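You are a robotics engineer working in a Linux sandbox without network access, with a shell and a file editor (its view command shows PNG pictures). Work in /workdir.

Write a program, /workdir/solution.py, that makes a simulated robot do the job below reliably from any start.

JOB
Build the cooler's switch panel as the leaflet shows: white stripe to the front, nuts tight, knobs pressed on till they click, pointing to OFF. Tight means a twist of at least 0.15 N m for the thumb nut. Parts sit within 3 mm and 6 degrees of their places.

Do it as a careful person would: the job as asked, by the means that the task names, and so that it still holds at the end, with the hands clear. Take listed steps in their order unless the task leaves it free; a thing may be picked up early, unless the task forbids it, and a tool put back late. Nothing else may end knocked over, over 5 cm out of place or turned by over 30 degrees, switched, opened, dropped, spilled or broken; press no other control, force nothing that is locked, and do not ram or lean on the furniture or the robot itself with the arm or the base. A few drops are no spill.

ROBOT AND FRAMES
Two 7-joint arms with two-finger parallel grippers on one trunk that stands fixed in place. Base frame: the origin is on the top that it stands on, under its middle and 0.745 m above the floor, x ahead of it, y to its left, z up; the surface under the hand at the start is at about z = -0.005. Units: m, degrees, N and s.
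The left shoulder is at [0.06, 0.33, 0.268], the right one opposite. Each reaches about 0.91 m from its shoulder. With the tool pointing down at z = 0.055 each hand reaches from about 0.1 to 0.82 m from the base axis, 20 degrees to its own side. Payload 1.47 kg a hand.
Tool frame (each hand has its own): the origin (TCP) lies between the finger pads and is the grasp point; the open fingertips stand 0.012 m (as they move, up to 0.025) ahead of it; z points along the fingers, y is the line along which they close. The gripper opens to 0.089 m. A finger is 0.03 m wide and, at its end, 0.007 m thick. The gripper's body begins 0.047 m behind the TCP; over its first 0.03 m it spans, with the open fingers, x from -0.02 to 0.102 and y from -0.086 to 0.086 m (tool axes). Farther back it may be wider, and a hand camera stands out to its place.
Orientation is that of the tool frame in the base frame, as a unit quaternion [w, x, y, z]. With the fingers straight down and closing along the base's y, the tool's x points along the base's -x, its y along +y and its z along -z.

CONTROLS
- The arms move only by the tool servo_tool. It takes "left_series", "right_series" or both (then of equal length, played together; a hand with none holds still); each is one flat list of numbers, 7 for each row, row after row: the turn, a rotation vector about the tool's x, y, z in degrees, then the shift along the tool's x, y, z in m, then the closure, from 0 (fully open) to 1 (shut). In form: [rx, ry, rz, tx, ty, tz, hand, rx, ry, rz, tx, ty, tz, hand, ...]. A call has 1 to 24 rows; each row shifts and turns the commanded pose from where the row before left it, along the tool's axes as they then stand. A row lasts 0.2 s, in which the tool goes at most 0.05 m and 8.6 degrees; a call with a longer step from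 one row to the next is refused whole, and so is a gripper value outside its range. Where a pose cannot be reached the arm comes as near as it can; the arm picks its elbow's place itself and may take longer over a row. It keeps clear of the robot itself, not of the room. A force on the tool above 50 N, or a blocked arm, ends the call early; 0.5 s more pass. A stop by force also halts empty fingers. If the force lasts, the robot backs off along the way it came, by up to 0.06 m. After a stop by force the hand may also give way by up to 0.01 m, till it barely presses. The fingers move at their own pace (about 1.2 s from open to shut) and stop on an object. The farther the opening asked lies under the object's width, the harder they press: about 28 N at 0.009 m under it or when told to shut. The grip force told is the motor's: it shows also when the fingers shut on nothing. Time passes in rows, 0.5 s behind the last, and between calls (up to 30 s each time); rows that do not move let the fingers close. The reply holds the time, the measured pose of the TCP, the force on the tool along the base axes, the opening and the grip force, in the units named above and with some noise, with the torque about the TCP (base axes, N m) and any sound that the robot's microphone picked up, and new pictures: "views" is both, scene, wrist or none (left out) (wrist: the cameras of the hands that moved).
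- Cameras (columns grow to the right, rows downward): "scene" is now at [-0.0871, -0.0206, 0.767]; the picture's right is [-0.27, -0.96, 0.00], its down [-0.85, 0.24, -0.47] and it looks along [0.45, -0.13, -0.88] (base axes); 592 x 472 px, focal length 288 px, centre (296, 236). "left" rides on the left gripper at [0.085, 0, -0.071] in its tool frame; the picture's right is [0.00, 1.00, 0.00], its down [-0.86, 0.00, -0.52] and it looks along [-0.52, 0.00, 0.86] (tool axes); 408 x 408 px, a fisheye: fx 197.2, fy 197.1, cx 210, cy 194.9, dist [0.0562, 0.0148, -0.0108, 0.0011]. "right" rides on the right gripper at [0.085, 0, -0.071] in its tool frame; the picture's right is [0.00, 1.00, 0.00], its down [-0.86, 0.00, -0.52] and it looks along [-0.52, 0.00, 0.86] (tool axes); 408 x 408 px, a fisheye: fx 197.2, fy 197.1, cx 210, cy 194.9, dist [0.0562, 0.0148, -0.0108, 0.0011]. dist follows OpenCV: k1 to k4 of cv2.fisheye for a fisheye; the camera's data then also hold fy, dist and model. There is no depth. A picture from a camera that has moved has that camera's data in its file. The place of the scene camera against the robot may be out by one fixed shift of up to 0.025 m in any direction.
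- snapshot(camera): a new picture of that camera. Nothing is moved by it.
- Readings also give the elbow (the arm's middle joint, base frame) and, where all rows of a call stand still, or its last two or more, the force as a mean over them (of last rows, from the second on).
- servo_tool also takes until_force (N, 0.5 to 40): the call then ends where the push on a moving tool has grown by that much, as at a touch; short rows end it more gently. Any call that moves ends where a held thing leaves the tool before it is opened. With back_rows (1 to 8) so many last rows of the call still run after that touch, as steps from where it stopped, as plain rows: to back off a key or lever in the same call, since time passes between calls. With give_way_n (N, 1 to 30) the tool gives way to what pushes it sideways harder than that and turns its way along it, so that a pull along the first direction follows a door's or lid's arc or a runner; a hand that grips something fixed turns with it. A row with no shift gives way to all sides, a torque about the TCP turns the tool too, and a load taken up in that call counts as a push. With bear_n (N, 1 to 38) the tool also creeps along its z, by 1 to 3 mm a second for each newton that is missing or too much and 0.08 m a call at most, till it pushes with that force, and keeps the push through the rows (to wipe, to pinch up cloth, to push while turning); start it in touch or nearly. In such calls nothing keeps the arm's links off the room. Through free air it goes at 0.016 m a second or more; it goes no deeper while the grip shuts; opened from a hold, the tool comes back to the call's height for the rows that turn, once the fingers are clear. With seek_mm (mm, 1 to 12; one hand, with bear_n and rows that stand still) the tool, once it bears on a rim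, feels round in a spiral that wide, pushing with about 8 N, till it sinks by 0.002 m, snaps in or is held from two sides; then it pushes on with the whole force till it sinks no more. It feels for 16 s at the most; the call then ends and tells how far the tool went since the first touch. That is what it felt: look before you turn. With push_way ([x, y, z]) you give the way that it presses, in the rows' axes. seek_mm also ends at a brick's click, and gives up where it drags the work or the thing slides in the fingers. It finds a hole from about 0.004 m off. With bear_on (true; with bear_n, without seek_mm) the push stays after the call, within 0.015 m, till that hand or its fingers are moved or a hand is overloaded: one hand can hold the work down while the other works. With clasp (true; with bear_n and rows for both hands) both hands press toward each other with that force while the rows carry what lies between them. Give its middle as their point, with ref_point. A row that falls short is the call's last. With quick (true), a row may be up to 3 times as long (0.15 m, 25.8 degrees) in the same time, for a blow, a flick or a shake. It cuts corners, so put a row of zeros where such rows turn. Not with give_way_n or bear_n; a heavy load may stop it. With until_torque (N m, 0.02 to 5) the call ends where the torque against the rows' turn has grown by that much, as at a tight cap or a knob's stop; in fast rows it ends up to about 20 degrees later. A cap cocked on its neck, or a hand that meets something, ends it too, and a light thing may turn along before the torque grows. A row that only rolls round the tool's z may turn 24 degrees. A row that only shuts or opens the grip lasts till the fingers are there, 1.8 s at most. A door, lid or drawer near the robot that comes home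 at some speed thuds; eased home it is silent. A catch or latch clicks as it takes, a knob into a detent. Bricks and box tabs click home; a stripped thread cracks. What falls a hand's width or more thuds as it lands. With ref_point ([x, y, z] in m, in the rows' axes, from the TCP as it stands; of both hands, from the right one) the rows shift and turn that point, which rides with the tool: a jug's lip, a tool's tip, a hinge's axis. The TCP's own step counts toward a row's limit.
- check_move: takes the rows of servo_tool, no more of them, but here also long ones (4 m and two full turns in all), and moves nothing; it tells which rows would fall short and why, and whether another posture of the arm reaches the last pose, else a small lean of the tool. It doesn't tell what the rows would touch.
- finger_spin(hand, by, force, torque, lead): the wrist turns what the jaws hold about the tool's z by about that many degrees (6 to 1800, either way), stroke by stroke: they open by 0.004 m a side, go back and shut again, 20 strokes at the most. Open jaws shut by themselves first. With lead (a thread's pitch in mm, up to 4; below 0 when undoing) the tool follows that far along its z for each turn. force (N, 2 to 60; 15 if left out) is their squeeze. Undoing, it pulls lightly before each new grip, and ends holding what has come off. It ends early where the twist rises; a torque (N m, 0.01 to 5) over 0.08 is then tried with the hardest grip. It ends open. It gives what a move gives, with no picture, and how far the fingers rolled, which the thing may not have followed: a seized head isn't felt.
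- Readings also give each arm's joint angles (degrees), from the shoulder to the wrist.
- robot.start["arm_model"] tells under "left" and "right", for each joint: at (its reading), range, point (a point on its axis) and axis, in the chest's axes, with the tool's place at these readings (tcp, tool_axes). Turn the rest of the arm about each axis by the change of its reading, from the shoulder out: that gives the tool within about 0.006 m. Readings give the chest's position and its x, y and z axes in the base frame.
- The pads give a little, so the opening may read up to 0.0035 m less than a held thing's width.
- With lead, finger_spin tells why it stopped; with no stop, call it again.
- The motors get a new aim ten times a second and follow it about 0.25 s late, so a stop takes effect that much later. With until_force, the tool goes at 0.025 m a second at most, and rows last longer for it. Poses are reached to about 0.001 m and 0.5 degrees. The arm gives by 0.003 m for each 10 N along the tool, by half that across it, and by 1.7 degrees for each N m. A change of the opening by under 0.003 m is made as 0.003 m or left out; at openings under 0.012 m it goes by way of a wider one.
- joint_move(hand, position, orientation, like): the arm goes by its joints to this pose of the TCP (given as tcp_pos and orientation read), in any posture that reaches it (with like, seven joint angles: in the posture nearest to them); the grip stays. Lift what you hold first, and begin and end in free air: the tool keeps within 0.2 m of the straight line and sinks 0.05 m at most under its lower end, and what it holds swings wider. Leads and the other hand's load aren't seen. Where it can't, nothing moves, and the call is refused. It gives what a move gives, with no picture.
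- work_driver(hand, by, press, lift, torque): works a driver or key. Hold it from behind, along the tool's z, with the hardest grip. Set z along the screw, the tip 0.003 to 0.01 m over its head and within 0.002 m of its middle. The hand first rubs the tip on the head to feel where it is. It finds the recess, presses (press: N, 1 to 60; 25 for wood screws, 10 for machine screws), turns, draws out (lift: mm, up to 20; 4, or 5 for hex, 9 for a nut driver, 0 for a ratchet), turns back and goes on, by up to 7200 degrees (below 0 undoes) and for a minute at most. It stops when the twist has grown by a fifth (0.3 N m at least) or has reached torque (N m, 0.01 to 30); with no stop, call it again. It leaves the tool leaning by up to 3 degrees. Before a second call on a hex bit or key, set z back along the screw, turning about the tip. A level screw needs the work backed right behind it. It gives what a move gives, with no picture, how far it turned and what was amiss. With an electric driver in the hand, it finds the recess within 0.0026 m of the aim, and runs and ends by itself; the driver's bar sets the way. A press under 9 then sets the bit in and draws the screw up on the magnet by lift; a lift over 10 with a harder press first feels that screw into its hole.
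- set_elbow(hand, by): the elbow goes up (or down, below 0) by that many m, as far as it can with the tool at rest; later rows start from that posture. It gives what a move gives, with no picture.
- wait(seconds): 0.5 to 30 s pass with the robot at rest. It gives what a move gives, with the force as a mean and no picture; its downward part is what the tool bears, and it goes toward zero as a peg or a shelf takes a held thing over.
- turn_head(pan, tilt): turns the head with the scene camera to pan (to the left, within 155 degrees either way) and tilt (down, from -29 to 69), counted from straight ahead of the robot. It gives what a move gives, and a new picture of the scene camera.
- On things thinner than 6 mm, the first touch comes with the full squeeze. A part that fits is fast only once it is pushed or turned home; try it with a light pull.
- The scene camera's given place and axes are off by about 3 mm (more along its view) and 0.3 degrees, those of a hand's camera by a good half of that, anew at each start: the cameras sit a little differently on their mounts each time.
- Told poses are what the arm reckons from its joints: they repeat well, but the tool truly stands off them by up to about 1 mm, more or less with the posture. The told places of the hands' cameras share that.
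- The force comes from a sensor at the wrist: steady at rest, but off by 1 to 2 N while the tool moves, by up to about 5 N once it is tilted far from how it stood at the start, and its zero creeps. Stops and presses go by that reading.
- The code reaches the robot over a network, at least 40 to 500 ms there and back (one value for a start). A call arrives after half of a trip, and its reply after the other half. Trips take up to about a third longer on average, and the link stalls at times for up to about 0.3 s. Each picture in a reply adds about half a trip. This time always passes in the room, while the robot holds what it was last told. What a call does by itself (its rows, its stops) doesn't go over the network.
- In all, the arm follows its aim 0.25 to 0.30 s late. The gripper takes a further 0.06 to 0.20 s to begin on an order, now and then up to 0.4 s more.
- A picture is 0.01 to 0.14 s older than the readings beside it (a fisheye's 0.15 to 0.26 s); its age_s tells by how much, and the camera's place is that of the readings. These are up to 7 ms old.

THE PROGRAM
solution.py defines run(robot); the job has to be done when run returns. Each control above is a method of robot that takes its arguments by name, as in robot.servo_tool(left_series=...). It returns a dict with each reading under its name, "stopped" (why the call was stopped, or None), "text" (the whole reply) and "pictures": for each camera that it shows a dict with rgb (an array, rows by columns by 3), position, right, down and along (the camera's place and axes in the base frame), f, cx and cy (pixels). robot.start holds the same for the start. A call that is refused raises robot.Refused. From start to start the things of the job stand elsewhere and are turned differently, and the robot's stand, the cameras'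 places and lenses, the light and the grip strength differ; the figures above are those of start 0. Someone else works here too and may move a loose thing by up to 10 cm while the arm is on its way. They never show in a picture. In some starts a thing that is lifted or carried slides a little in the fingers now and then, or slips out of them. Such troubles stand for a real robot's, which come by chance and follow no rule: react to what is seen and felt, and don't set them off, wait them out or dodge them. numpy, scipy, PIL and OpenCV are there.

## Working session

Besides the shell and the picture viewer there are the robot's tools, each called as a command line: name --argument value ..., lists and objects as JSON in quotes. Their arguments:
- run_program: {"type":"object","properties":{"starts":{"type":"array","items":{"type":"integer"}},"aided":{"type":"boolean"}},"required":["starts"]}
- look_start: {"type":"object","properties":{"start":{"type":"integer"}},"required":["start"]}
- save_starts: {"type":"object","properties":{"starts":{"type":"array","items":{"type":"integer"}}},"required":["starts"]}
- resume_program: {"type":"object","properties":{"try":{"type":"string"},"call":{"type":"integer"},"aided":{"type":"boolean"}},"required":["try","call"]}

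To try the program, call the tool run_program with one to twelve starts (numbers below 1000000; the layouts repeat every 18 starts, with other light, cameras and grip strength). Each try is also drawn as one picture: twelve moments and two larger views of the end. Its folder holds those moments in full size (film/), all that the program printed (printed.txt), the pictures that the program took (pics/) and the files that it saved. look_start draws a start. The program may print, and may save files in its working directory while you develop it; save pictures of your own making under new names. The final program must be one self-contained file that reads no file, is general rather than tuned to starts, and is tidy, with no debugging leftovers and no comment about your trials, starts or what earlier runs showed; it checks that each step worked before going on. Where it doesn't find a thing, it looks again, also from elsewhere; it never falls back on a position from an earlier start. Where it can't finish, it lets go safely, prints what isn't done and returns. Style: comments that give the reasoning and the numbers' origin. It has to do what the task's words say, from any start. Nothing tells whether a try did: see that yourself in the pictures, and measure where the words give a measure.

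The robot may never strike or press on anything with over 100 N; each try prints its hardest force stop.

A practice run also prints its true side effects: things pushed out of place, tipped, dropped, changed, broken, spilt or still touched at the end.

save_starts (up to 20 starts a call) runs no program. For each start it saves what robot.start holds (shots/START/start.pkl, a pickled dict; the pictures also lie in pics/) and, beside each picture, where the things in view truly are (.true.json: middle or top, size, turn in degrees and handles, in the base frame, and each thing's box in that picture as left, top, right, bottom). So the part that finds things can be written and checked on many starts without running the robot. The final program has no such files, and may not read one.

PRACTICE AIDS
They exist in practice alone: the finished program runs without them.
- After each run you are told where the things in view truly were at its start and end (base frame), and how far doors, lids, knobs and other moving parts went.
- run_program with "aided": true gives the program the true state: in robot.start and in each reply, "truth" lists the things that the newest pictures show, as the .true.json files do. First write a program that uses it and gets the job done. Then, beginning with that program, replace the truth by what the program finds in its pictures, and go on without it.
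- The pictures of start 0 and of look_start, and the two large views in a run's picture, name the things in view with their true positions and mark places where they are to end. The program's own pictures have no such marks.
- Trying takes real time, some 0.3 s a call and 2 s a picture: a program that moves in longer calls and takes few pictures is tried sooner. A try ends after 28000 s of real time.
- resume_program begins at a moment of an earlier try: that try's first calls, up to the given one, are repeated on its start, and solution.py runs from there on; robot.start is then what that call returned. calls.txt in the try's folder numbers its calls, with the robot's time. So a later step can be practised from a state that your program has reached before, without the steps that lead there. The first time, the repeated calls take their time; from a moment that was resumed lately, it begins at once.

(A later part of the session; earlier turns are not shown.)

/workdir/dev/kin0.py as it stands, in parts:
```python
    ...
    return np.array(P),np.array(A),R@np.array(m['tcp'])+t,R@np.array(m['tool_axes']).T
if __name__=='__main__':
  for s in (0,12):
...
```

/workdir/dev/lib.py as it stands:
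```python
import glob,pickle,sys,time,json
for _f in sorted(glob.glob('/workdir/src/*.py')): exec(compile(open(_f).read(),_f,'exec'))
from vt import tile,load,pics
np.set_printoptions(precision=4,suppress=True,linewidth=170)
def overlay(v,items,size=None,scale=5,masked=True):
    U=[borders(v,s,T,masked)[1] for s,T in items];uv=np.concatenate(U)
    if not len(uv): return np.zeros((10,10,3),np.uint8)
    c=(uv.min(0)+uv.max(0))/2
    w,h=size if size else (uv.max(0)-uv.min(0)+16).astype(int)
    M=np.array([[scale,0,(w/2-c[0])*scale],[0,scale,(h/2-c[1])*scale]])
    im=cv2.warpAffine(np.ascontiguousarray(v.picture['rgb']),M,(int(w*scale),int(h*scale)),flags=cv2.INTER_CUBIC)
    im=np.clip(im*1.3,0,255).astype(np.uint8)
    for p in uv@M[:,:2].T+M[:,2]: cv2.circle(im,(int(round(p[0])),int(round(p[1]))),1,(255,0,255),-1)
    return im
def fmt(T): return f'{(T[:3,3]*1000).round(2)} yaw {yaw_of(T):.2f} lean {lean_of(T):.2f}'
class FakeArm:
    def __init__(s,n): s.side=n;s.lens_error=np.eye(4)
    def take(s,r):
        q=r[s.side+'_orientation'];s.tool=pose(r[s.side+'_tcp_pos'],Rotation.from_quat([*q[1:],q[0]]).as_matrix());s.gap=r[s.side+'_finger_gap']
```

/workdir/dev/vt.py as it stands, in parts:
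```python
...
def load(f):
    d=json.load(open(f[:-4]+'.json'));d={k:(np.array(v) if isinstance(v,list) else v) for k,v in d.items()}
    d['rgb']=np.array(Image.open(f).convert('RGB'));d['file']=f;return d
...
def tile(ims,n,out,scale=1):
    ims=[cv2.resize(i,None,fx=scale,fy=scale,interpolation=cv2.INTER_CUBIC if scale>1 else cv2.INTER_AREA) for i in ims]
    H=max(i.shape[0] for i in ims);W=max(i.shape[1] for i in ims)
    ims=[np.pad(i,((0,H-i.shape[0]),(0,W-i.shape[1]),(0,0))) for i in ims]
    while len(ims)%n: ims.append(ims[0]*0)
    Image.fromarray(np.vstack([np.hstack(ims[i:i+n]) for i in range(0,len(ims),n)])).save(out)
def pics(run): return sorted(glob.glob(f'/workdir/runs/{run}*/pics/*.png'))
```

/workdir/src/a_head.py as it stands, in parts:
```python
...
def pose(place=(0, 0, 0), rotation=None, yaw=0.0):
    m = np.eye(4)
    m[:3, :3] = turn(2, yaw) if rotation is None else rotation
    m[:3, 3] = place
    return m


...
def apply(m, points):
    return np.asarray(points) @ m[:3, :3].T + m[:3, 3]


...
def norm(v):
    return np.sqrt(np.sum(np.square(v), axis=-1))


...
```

```bash
cd /workdir/dev; cat > maps.py <<'E'
from lib import *
def things(s):
    out=[]
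    for c in ('scene','left','right'):
        for t in json.load(open(f'/workdir/shots/{s}/pics/000_{c}.true.json'))['things']:
            if not any(t['name']==o['name'] and norm(np.array(t['centre'])-o['centre'])<0.005 for o in out): out.append(t)
    return out
if __name__=='__main__':
    col={'blue':(0,80,255),'black':(0,0,0),'yellow':(220,190,0),'capac':(120,120,120),'lamp':(255,0,0),'fuse':(0,160,0),'plate':(30,30,130),'nut':(180,110,0),'knob':(255,0,255),'leaflet':(0,200,200),'chassis':(150,100,50)}
    ims=[]
    for s in range(18):
        im=np.full((520,640,3),255,np.uint8);S=340
        px=lambda p:(int(320-p[1]*S),int(370-p[0]*S))
        for y in (.33,-.33):
            cv2.circle(im,px((.06,y)),int(.065*S),(150,150,150),-1);cv2.circle(im,px((.06,y)),int(.725*S),(200,200,200),1);cv2.circle(im,px((.06,y)),int(.21*S),(200,200,200),1)
        cv2.circle(im,px((0,0)),int(.05*S),(60,60,60),-1);cv2.line(im,px((.07,0)),px((-.16,0)),(60,60,60),10)
        T=things(s)
        for t in T:
            c=[v for k,v in col.items() if k in t['name']];c=c[0] if c else (0,255,0)
            P=apply(pose(t['centre'],yaw=t['yaw']),np.array([[1,1,0],[1,-1,0],[-1,-1,0],[-1,1,0]])*np.array(t['size'])/2)
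            pts=np.array([px(p) for p in P])
            (cv2.polylines(im,[pts],True,c,2) if 'leaf' in t['name'] else cv2.fillPoly(im,[pts],c))
        cv2.putText(im,f'{s} n={len(T)}',(5,25),0,0.8,(0,0,0),2);cv2.rectangle(im,(0,0),(639,519),(0,0,0));ims.append(im)
    tile(ims[:9],3,'/tmp/m0.png');tile(ims[9:],3,'/tmp/m1.png')
E
python maps.py; cat ../runs/008_start12/calls.txt | head -30
```

```text
1 1.5 s servo_tool
2 5.3 s joint_move
3 10.4 s joint_move
4 11.4 s servo_tool
5 12.4 s servo_tool
6 13.3 s servo_tool
7 14.3 s servo_tool
8 15.3 s servo_tool
9 16.3 s servo_tool
10 17.3 s servo_tool
11 18.5 s servo_tool
12 19.5 s servo_tool
13 20.5 s servo_tool
14 21.4 s servo_tool
15 22.4 s servo_tool
16 25.2 s servo_tool
17 28.0 s servo_tool
18 30.8 s servo_tool
19 33.6 s servo_tool
20 36.4 s servo_tool
21 39.2 s servo_tool
22 40.6 s servo_tool
23 42.9 s joint_move
24 44.5 s servo_tool
25 45.6 s servo_tool
26 46.4 s servo_tool
27 47.2 s servo_tool
28 48.0 s servo_tool
29 49.4 s servo_tool
30 50.8 s servo_tool
```

View /tmp/m0.png

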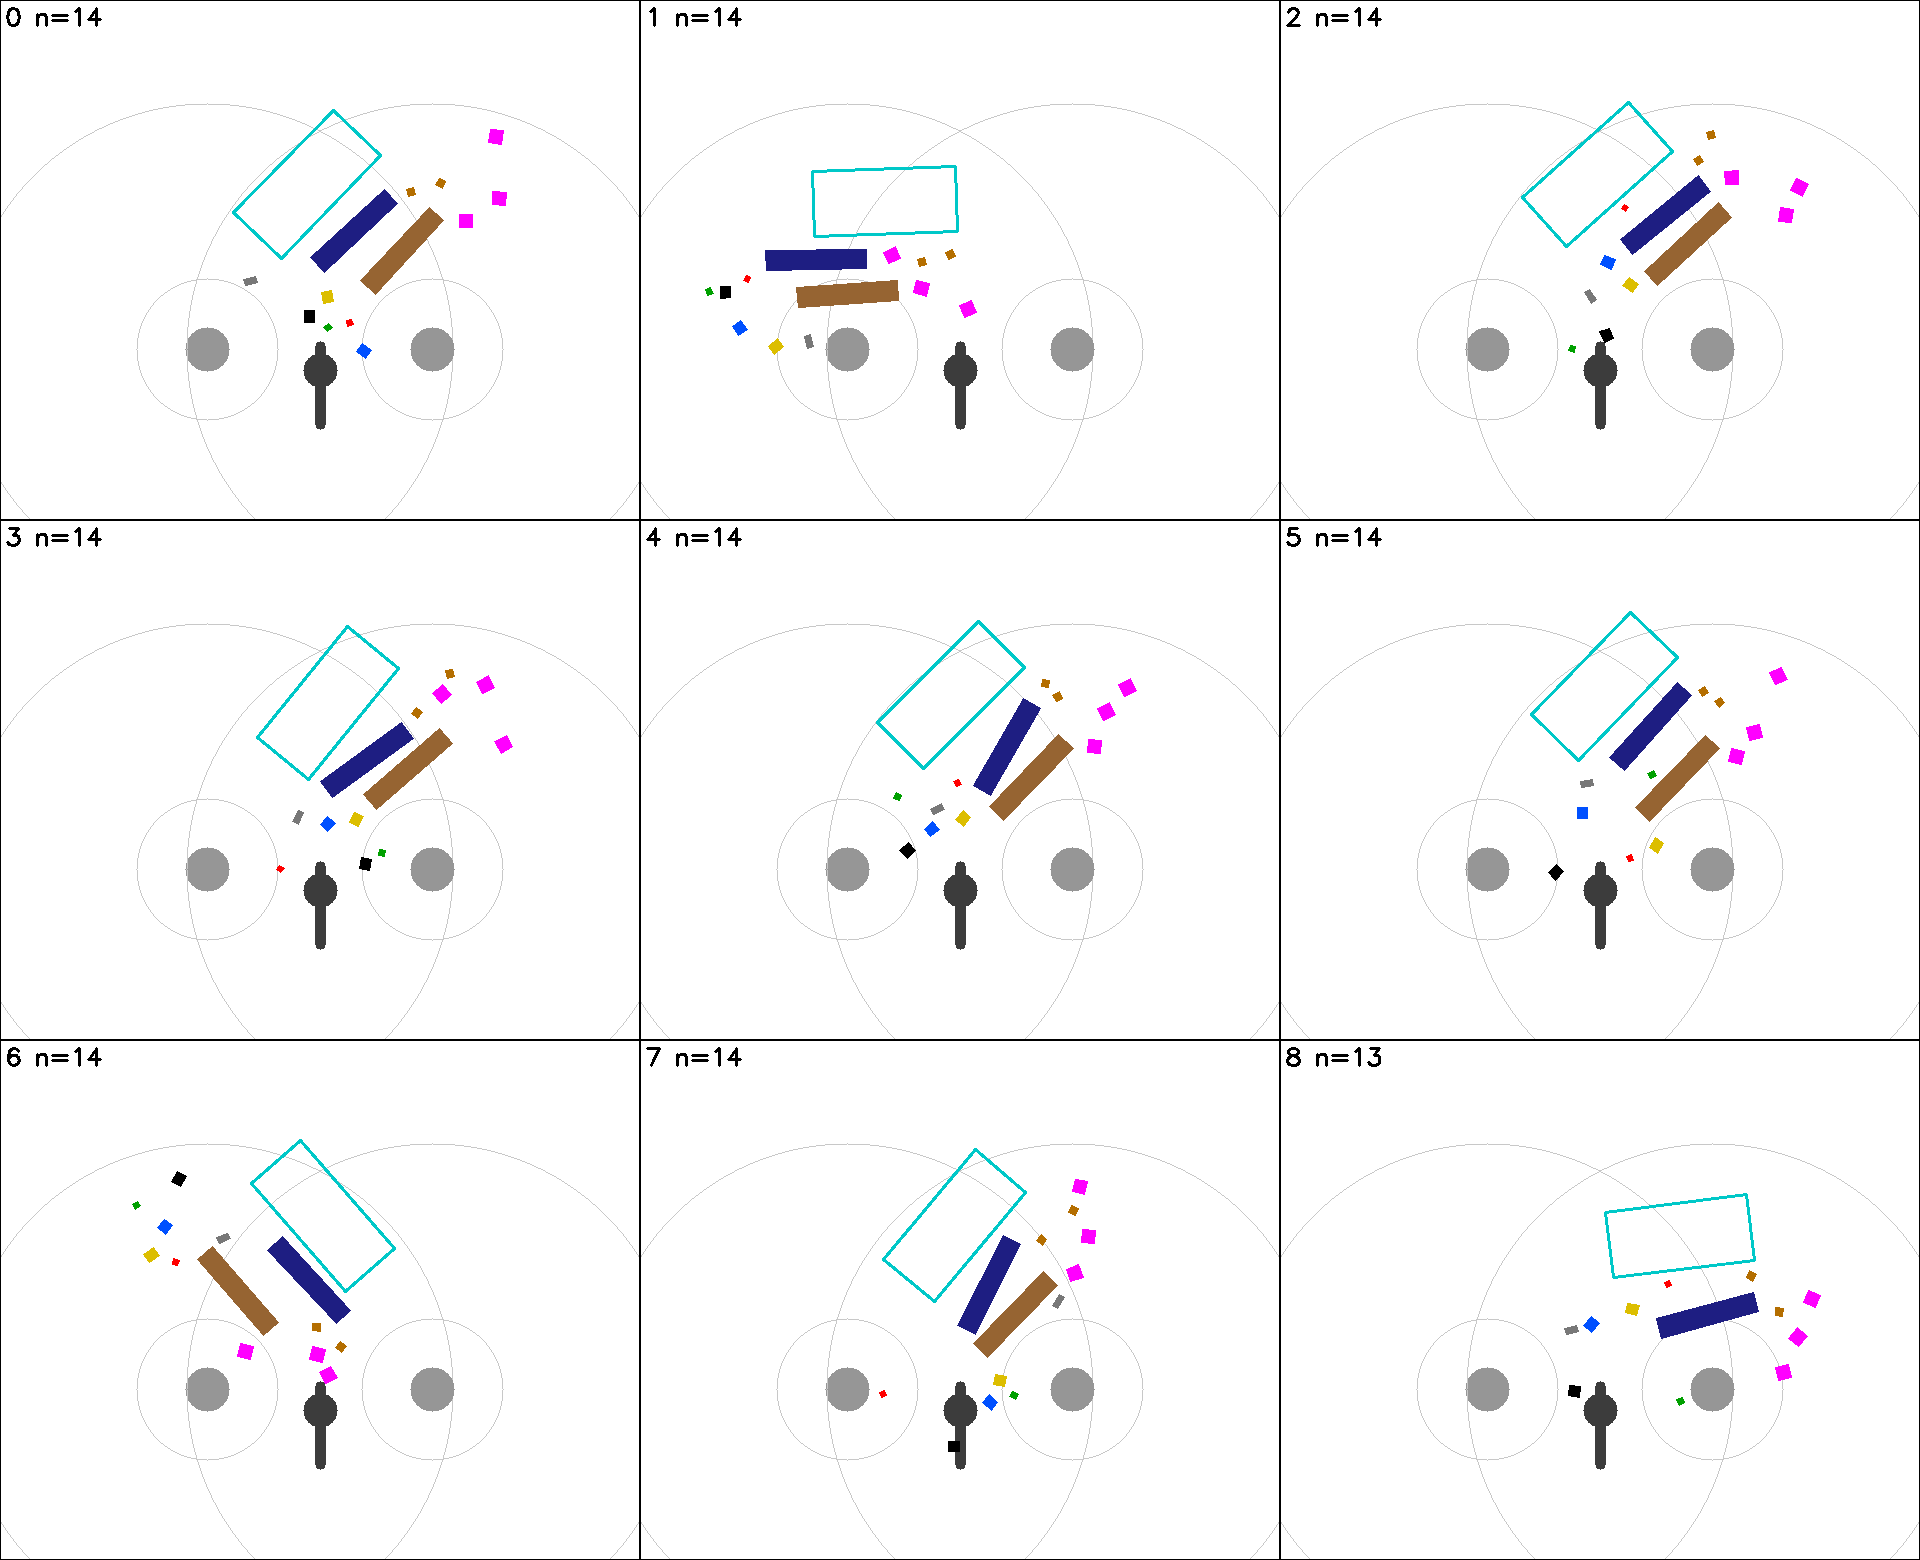

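View /tmp/m1.png

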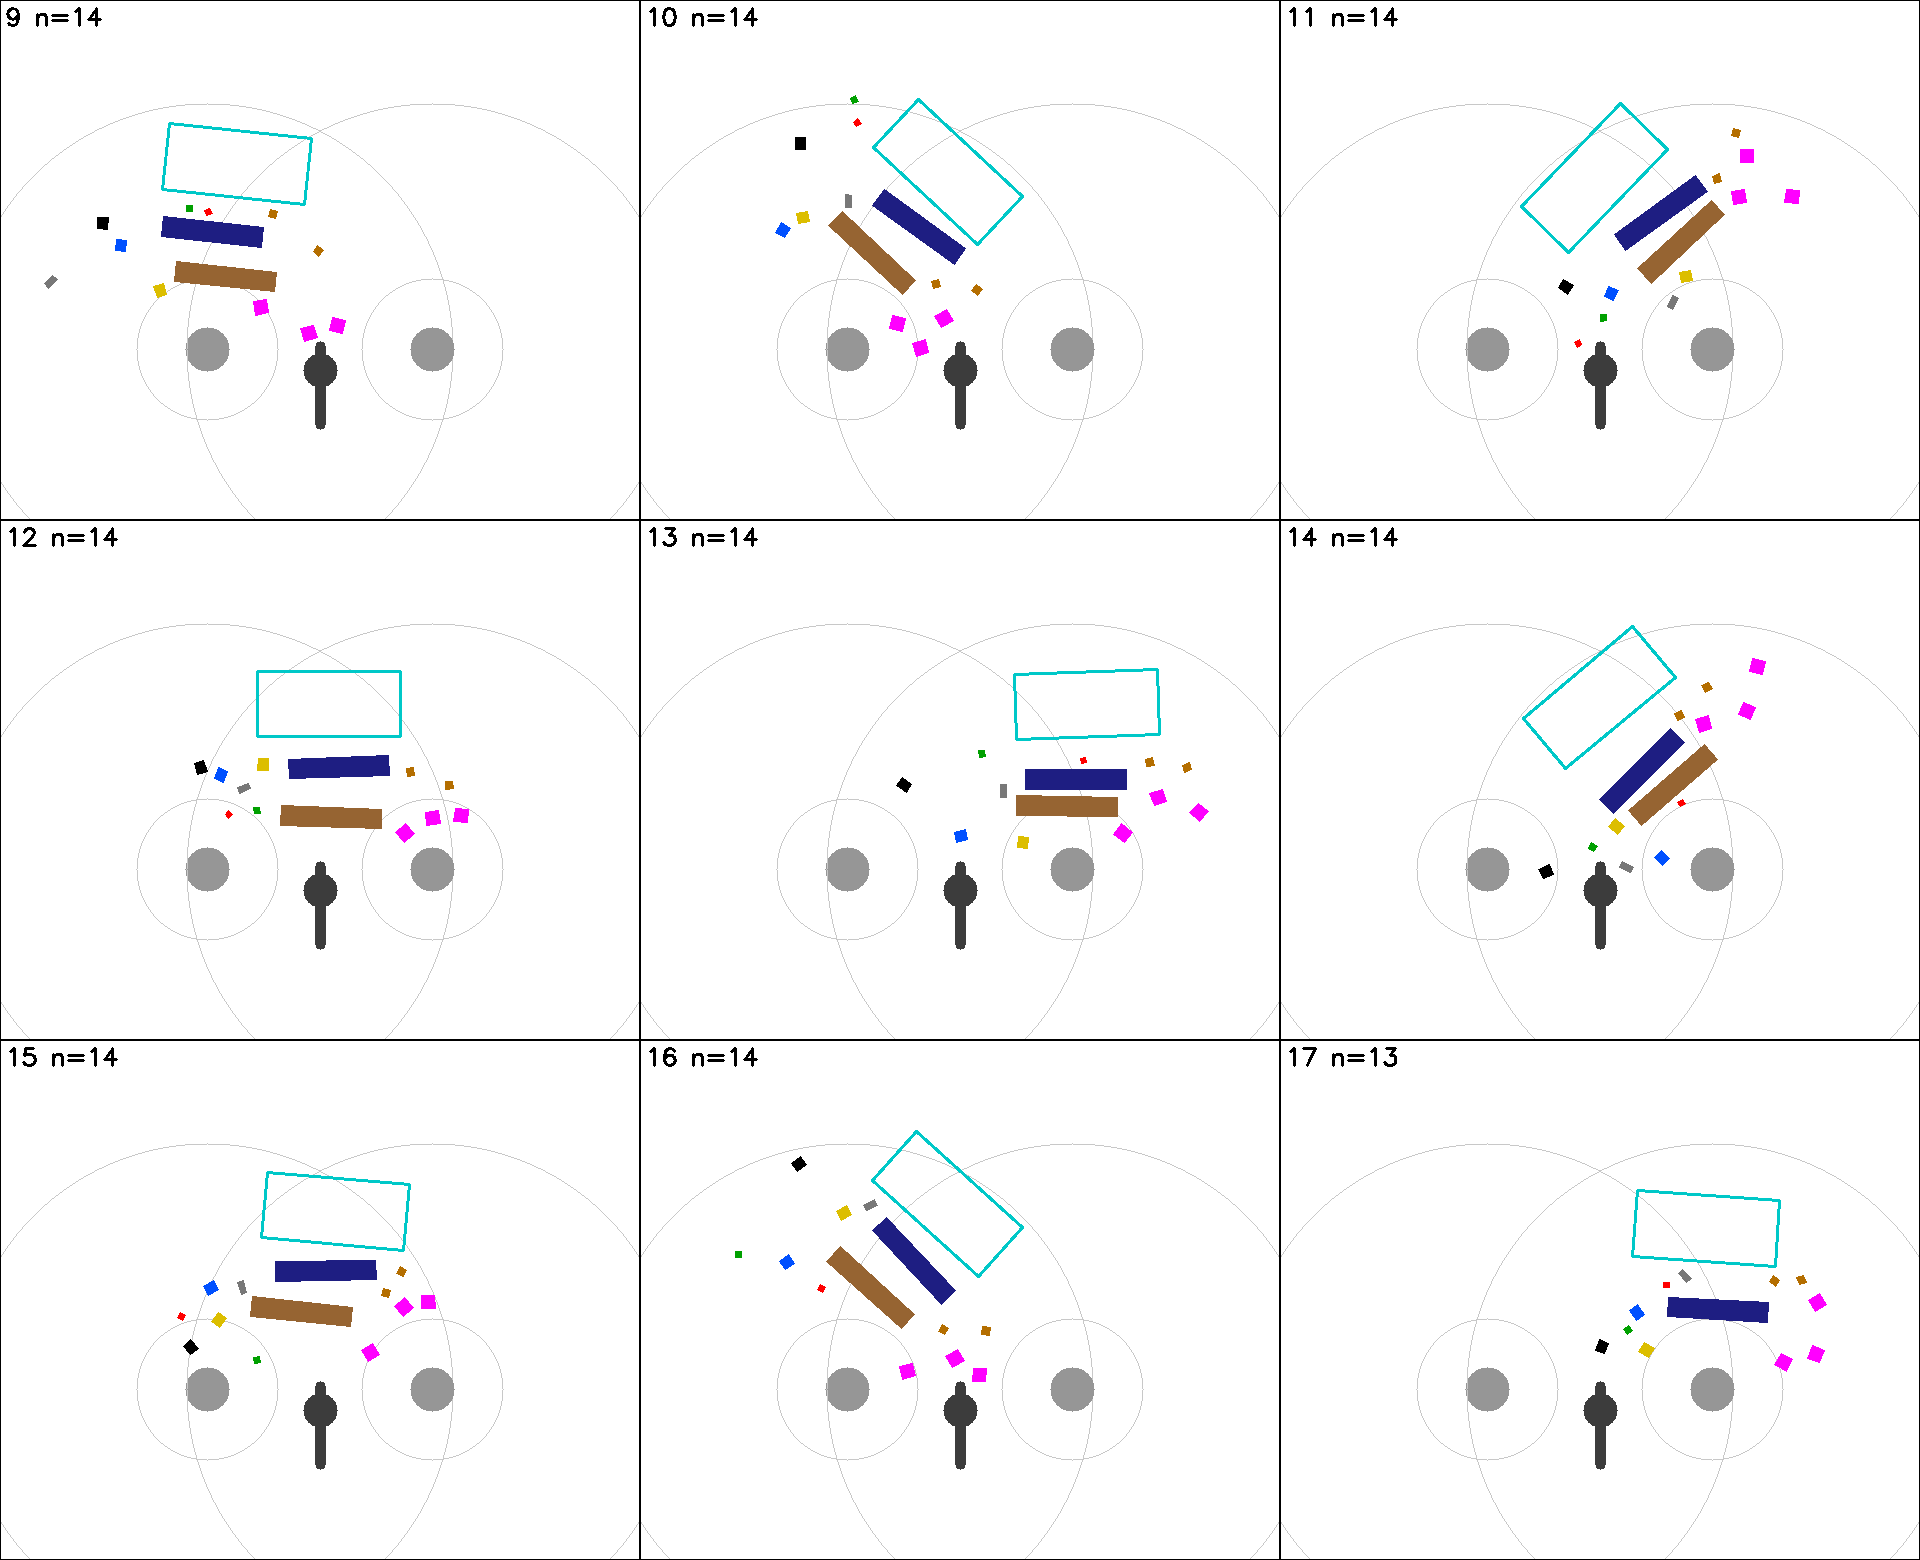

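```bash
cd /workdir; cut -c1-900 runs/004*/printed.txt | head -40; cat dev/e2.py | head -40; ls runs/004*/pics | grep png; python - <<'E'
import pickle
s=pickle.load(open('/workdir/shots/0/start.pkl','rb'))
print(s.keys());print(s['arm_model']['right'])
E
```

```text
left go [0.3 0.1 0.3] -> [0.3188 0.0574 0.302 ] ang 23.54 F [0.1, 0.0, 0.0] stopped in row 11 (left hand): the arm was blocked (forearm on something outside); the commanded pose is now the measured one t 4.5
left go [0.2  0.05 0.25] -> [0.3091 0.0486 0.3013] ang 102.12 F [0.1, -0.2, 0.1] stopped in row 2 (left hand): the arm was blocked (forearm on something outside); the commanded pose is now the measured one t 6.1
left go [0.15 0.   0.1 ] -> [0.3002 0.0404 0.2958] ang 109.23 F [0.3, 0.0, 0.1] stopped in row 2 (left hand): the arm was blocked (forearm on something outside); the commanded pose is now the measured one t 8.3
left go [0.2  0.   0.35] -> [0.2905 0.0314 0.2979] ang 112.88 F [0.2, 0.1, 0.0] stopped in row 2 (left hand): the arm was blocked (forearm on something outside); the commanded pose is now the measured one t 10.4
left go [0.25 0.1  0.3 ] -> [0.2815 0.0283 0.2985] ang 15.88 F [0.0, 0.0, 0.1] stopped in row 2 (left hand): the arm was blocked (forearm on something outside); the commanded pose is now the measured one t 12.8
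right go [ 0.3 -0.4  0.3] -> [ 0.3002 -0.3996  0.2993] ang 0.11 F [0.4, -0.1, 0.8] None t 15.0
right go [ 0.25 -0.2   0.3 ] -> [ 0.2494 -0.2002  0.3009] ang 0.18 F [1.8, -0.5, 0.3] None t 17.1
left go [0.25 0.1  0.3 ] -> [0.2804 0.0337 0.2985] ang 68.86 F [0.1, 0.0, -0.1] stopped in row 3 (left hand): the arm was blocked (forearm on something outside); the commanded pose is now the measured one t 18.2
left grip 0.02 0.0195 0.1 [0.0, 0.0, 0.2] [0.2804 0.0336 0.2985]
left go [0.25 0.1  0.3 ] -> [0.2805 0.0348 0.2984] ang 20.68 F [0.4, -0.2, -0.1] stopped in row 2 (left hand): the arm was blocked (forearm on something outside); the commanded pose is now the measured one t 21.8
right go [ 0.2  -0.12  0.2 ] -> [ 0.1995 -0.1207  0.1998] ang 0.16 F [-0.3, 0.4, 0.0] None t 23.8
right go [ 0.05 -0.12  0.2 ] -> [ 0.05   -0.1201  0.1999] ang 0.33 F [0.3, 0.2, 0.7] None t 25.9
time: 25.9
left_tcp_pos: [0.2805, 0.0349, 0.2983]
left_orientation: [0.011, 0.569, 0.822, 0.023]
left_wrist_force: [0.4, -0.2, -0.1]
left_torque: [0.02, 0.06, 0.0]
left_finger_gap: 0.0195
left_grasp_force: 0.1
left_joint angles: [116.1, -35.6, -46.9, 125.4, -28.3, 82.4, -170.0]
left_elbow: [0.1569, 0.44, 0.5268]
right_tcp_pos: [0.05, -0.1201, 0.1999]
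right_orientation: [0.002, -0.707, 0.708, -0.002]
right_wrist_force: [0.3, 0.2, 0.7]
right_torque: [-0.03, 0.05, 0.01]
right_finger_gap: 0.0888
right_grasp_force: 0.1
right_joint angles: [42.2, -73.4, 38.1, 160.7, 36.1, 88.6, 144.0]
right_elbow: [-0.1612, -0.487, 0.3911]
right joints allow a turn about the tool's z of: [0.0, -360.0]
chest position: [0.0001, -0.0001, 0.2681]
chest axes: [[1.0, 0.0, 0.0], [0.0, 1.0, 0.0], [0.0, 0.0, 1.0]]
head pan, tilt: [0.1, 68.6]
hardest press of base, trunk or arm so far: 184 N
stops so far: 7
right go [-0.1  -0.12  0.15] -> [-0.101 -0.12   0.152] ang 0.4 F [0.4, 0.4, 0.7] None t 27.7
time: 27.7
left_tcp_pos: [0.2805, 0.0348, 0.2983]
left_orientation: [0.011, 0.569, 0.822, 0.023]
left_wrist_force: [0.5, -0.1, -0.2]
def look_R(d,up=(0,0,1)):
    d=np.array(d,float);d/=np.linalg.norm(d)
    yaw=np.degrees(np.arctan2(d[1],d[0]));pitch=np.degrees(np.arccos(-d[2]))-31
    return down(yaw,pitch)
def run(robot):
    L=Arm(robot,'left');R=Arm(robot,'right')
    L.go([0.3,0.1,0.3],down(-90,0))
    L.go([0.2,0.05,0.25],down(-170,0));L.snap()
    L.go([0.15,0.0,0.1],down(-180,0));L.snap()
    L.go([0.2,0.0,0.35],down(-180,40));L.snap()
    L.go([0.25,0.1,0.3],down(-90,0))
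    R.go([0.3,-0.4,0.3],down(60,0))
    R.go([0.25,-0.2,0.3],down(90,55));R.snap()
    L.go([0.25,0.1,0.3],down(0,0));R.snap()
    L.grip(0.02);R.snap()
    L.go([0.25,0.1,0.3],down(-90,0));R.snap()
    R.go([0.2,-0.12,0.2],down(90,0))
    R.go([0.05,-0.12,0.2],down(90,0));print(R.last['text']);R.snap()
    R.go([-0.1,-0.12,0.15],down(90,0));print(R.last['text']);R.snap()
    R.go([-0.1,-0.12,0.3],down(90,40));R.snap()
    R.go([-0.2,-0.12,0.15],down(45,0))
    R.go([-0.2,0,0.1],down(0,0));R.snap()
    for yaw in (0,-45,45,90):
        rows=R.rows(np.array([-0.108,0.018,0.02]),down(yaw,0))
        r=robot.check_move(right_series=[float(x) for r in rows for x in r]);print(yaw,r)
    for pan,tilt in ((45,69),(90,50),(-90,50),(150,60)):
        robot.turn_head(pan=pan,tilt=tilt)
000_left.png
000_right.png
000_scene.png
004_left.png
006_left.png
008_left.png
013_right.png
016_right.png
018_right.png
020_right.png
024_right.png
026_right.png
029_right.png
032_right.png
037_scene.png
038_scene.png
039_scene.png
040_scene.png
dict_keys(['stopped', 'text', 'time', 'left_tcp_pos', 'left_orientation', 'left_wrist_force', 'left_torque', 'left_finger_gap', 'left_grasp_force', 'left_joint angles', 'left_elbow', 'right_tcp_pos', 'right_orientation', 'right_wrist_force', 'right_torque', 'right_finger_gap', 'right_grasp_force', 'right_joint angles', 'right_elbow', 'chest position', 'chest axes', 'head pan, tilt', 'pictures', 'arm_model'])
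{'at': [-62.81, -23.01, 29.73, 126.04, 11.66, 74.5, 141.83], 'range': [[-175.0, 175.0], [-116.0, 118.0], [-175.0, 175.0], [-3.0, 181.0], [-175.0, 175.0], [-95.0, 178.0], [-175.0, 175.0]], 'point': [[0.06, -0.33, 0.0], [0.06, -0.33, 0.0], [0.0077, -0.2281, 0.2697], [0.05, -0.2536, 0.2875], [0.3349, -0.4581, 0.2692], [0.3349, -0.4581, 0.2692], [0.3946, -0.5051, 0.1722]], 'axis': [[0.0, 0.0, 1.0], [0.8895, 0.4569, 0.0], [-0.1786, 0.3477, 0.9205], [0.5639, 0.8028, -0.1938], [0.757, -0.5963, -0.2672], [0.619, 0.7854, 0.0009], [0.0006, 0.0007, -1.0]], 'slides': [False, False, False, False, False, False, False], 'tcp': [0.3947, -0.505, 0.0224], 'tool_axes': [[-1.0, 0.0012, -0.0006], [0.0012, 1.0, 0.0007], [0.0006, 0.0007, -1.0]]}
```

```bash
cd /workdir/dev; python - <<'E'
from vt import *
tile([load(f'/workdir/shots/{s}/pics/000_scene.png')['rgb'] for s in range(18)],5,'/tmp/a.png',0.66)
tile([load(f)['rgb'] for f in pics('004')],4,'/tmp/b.png',0.84)
E
```

```text
(no output)
```

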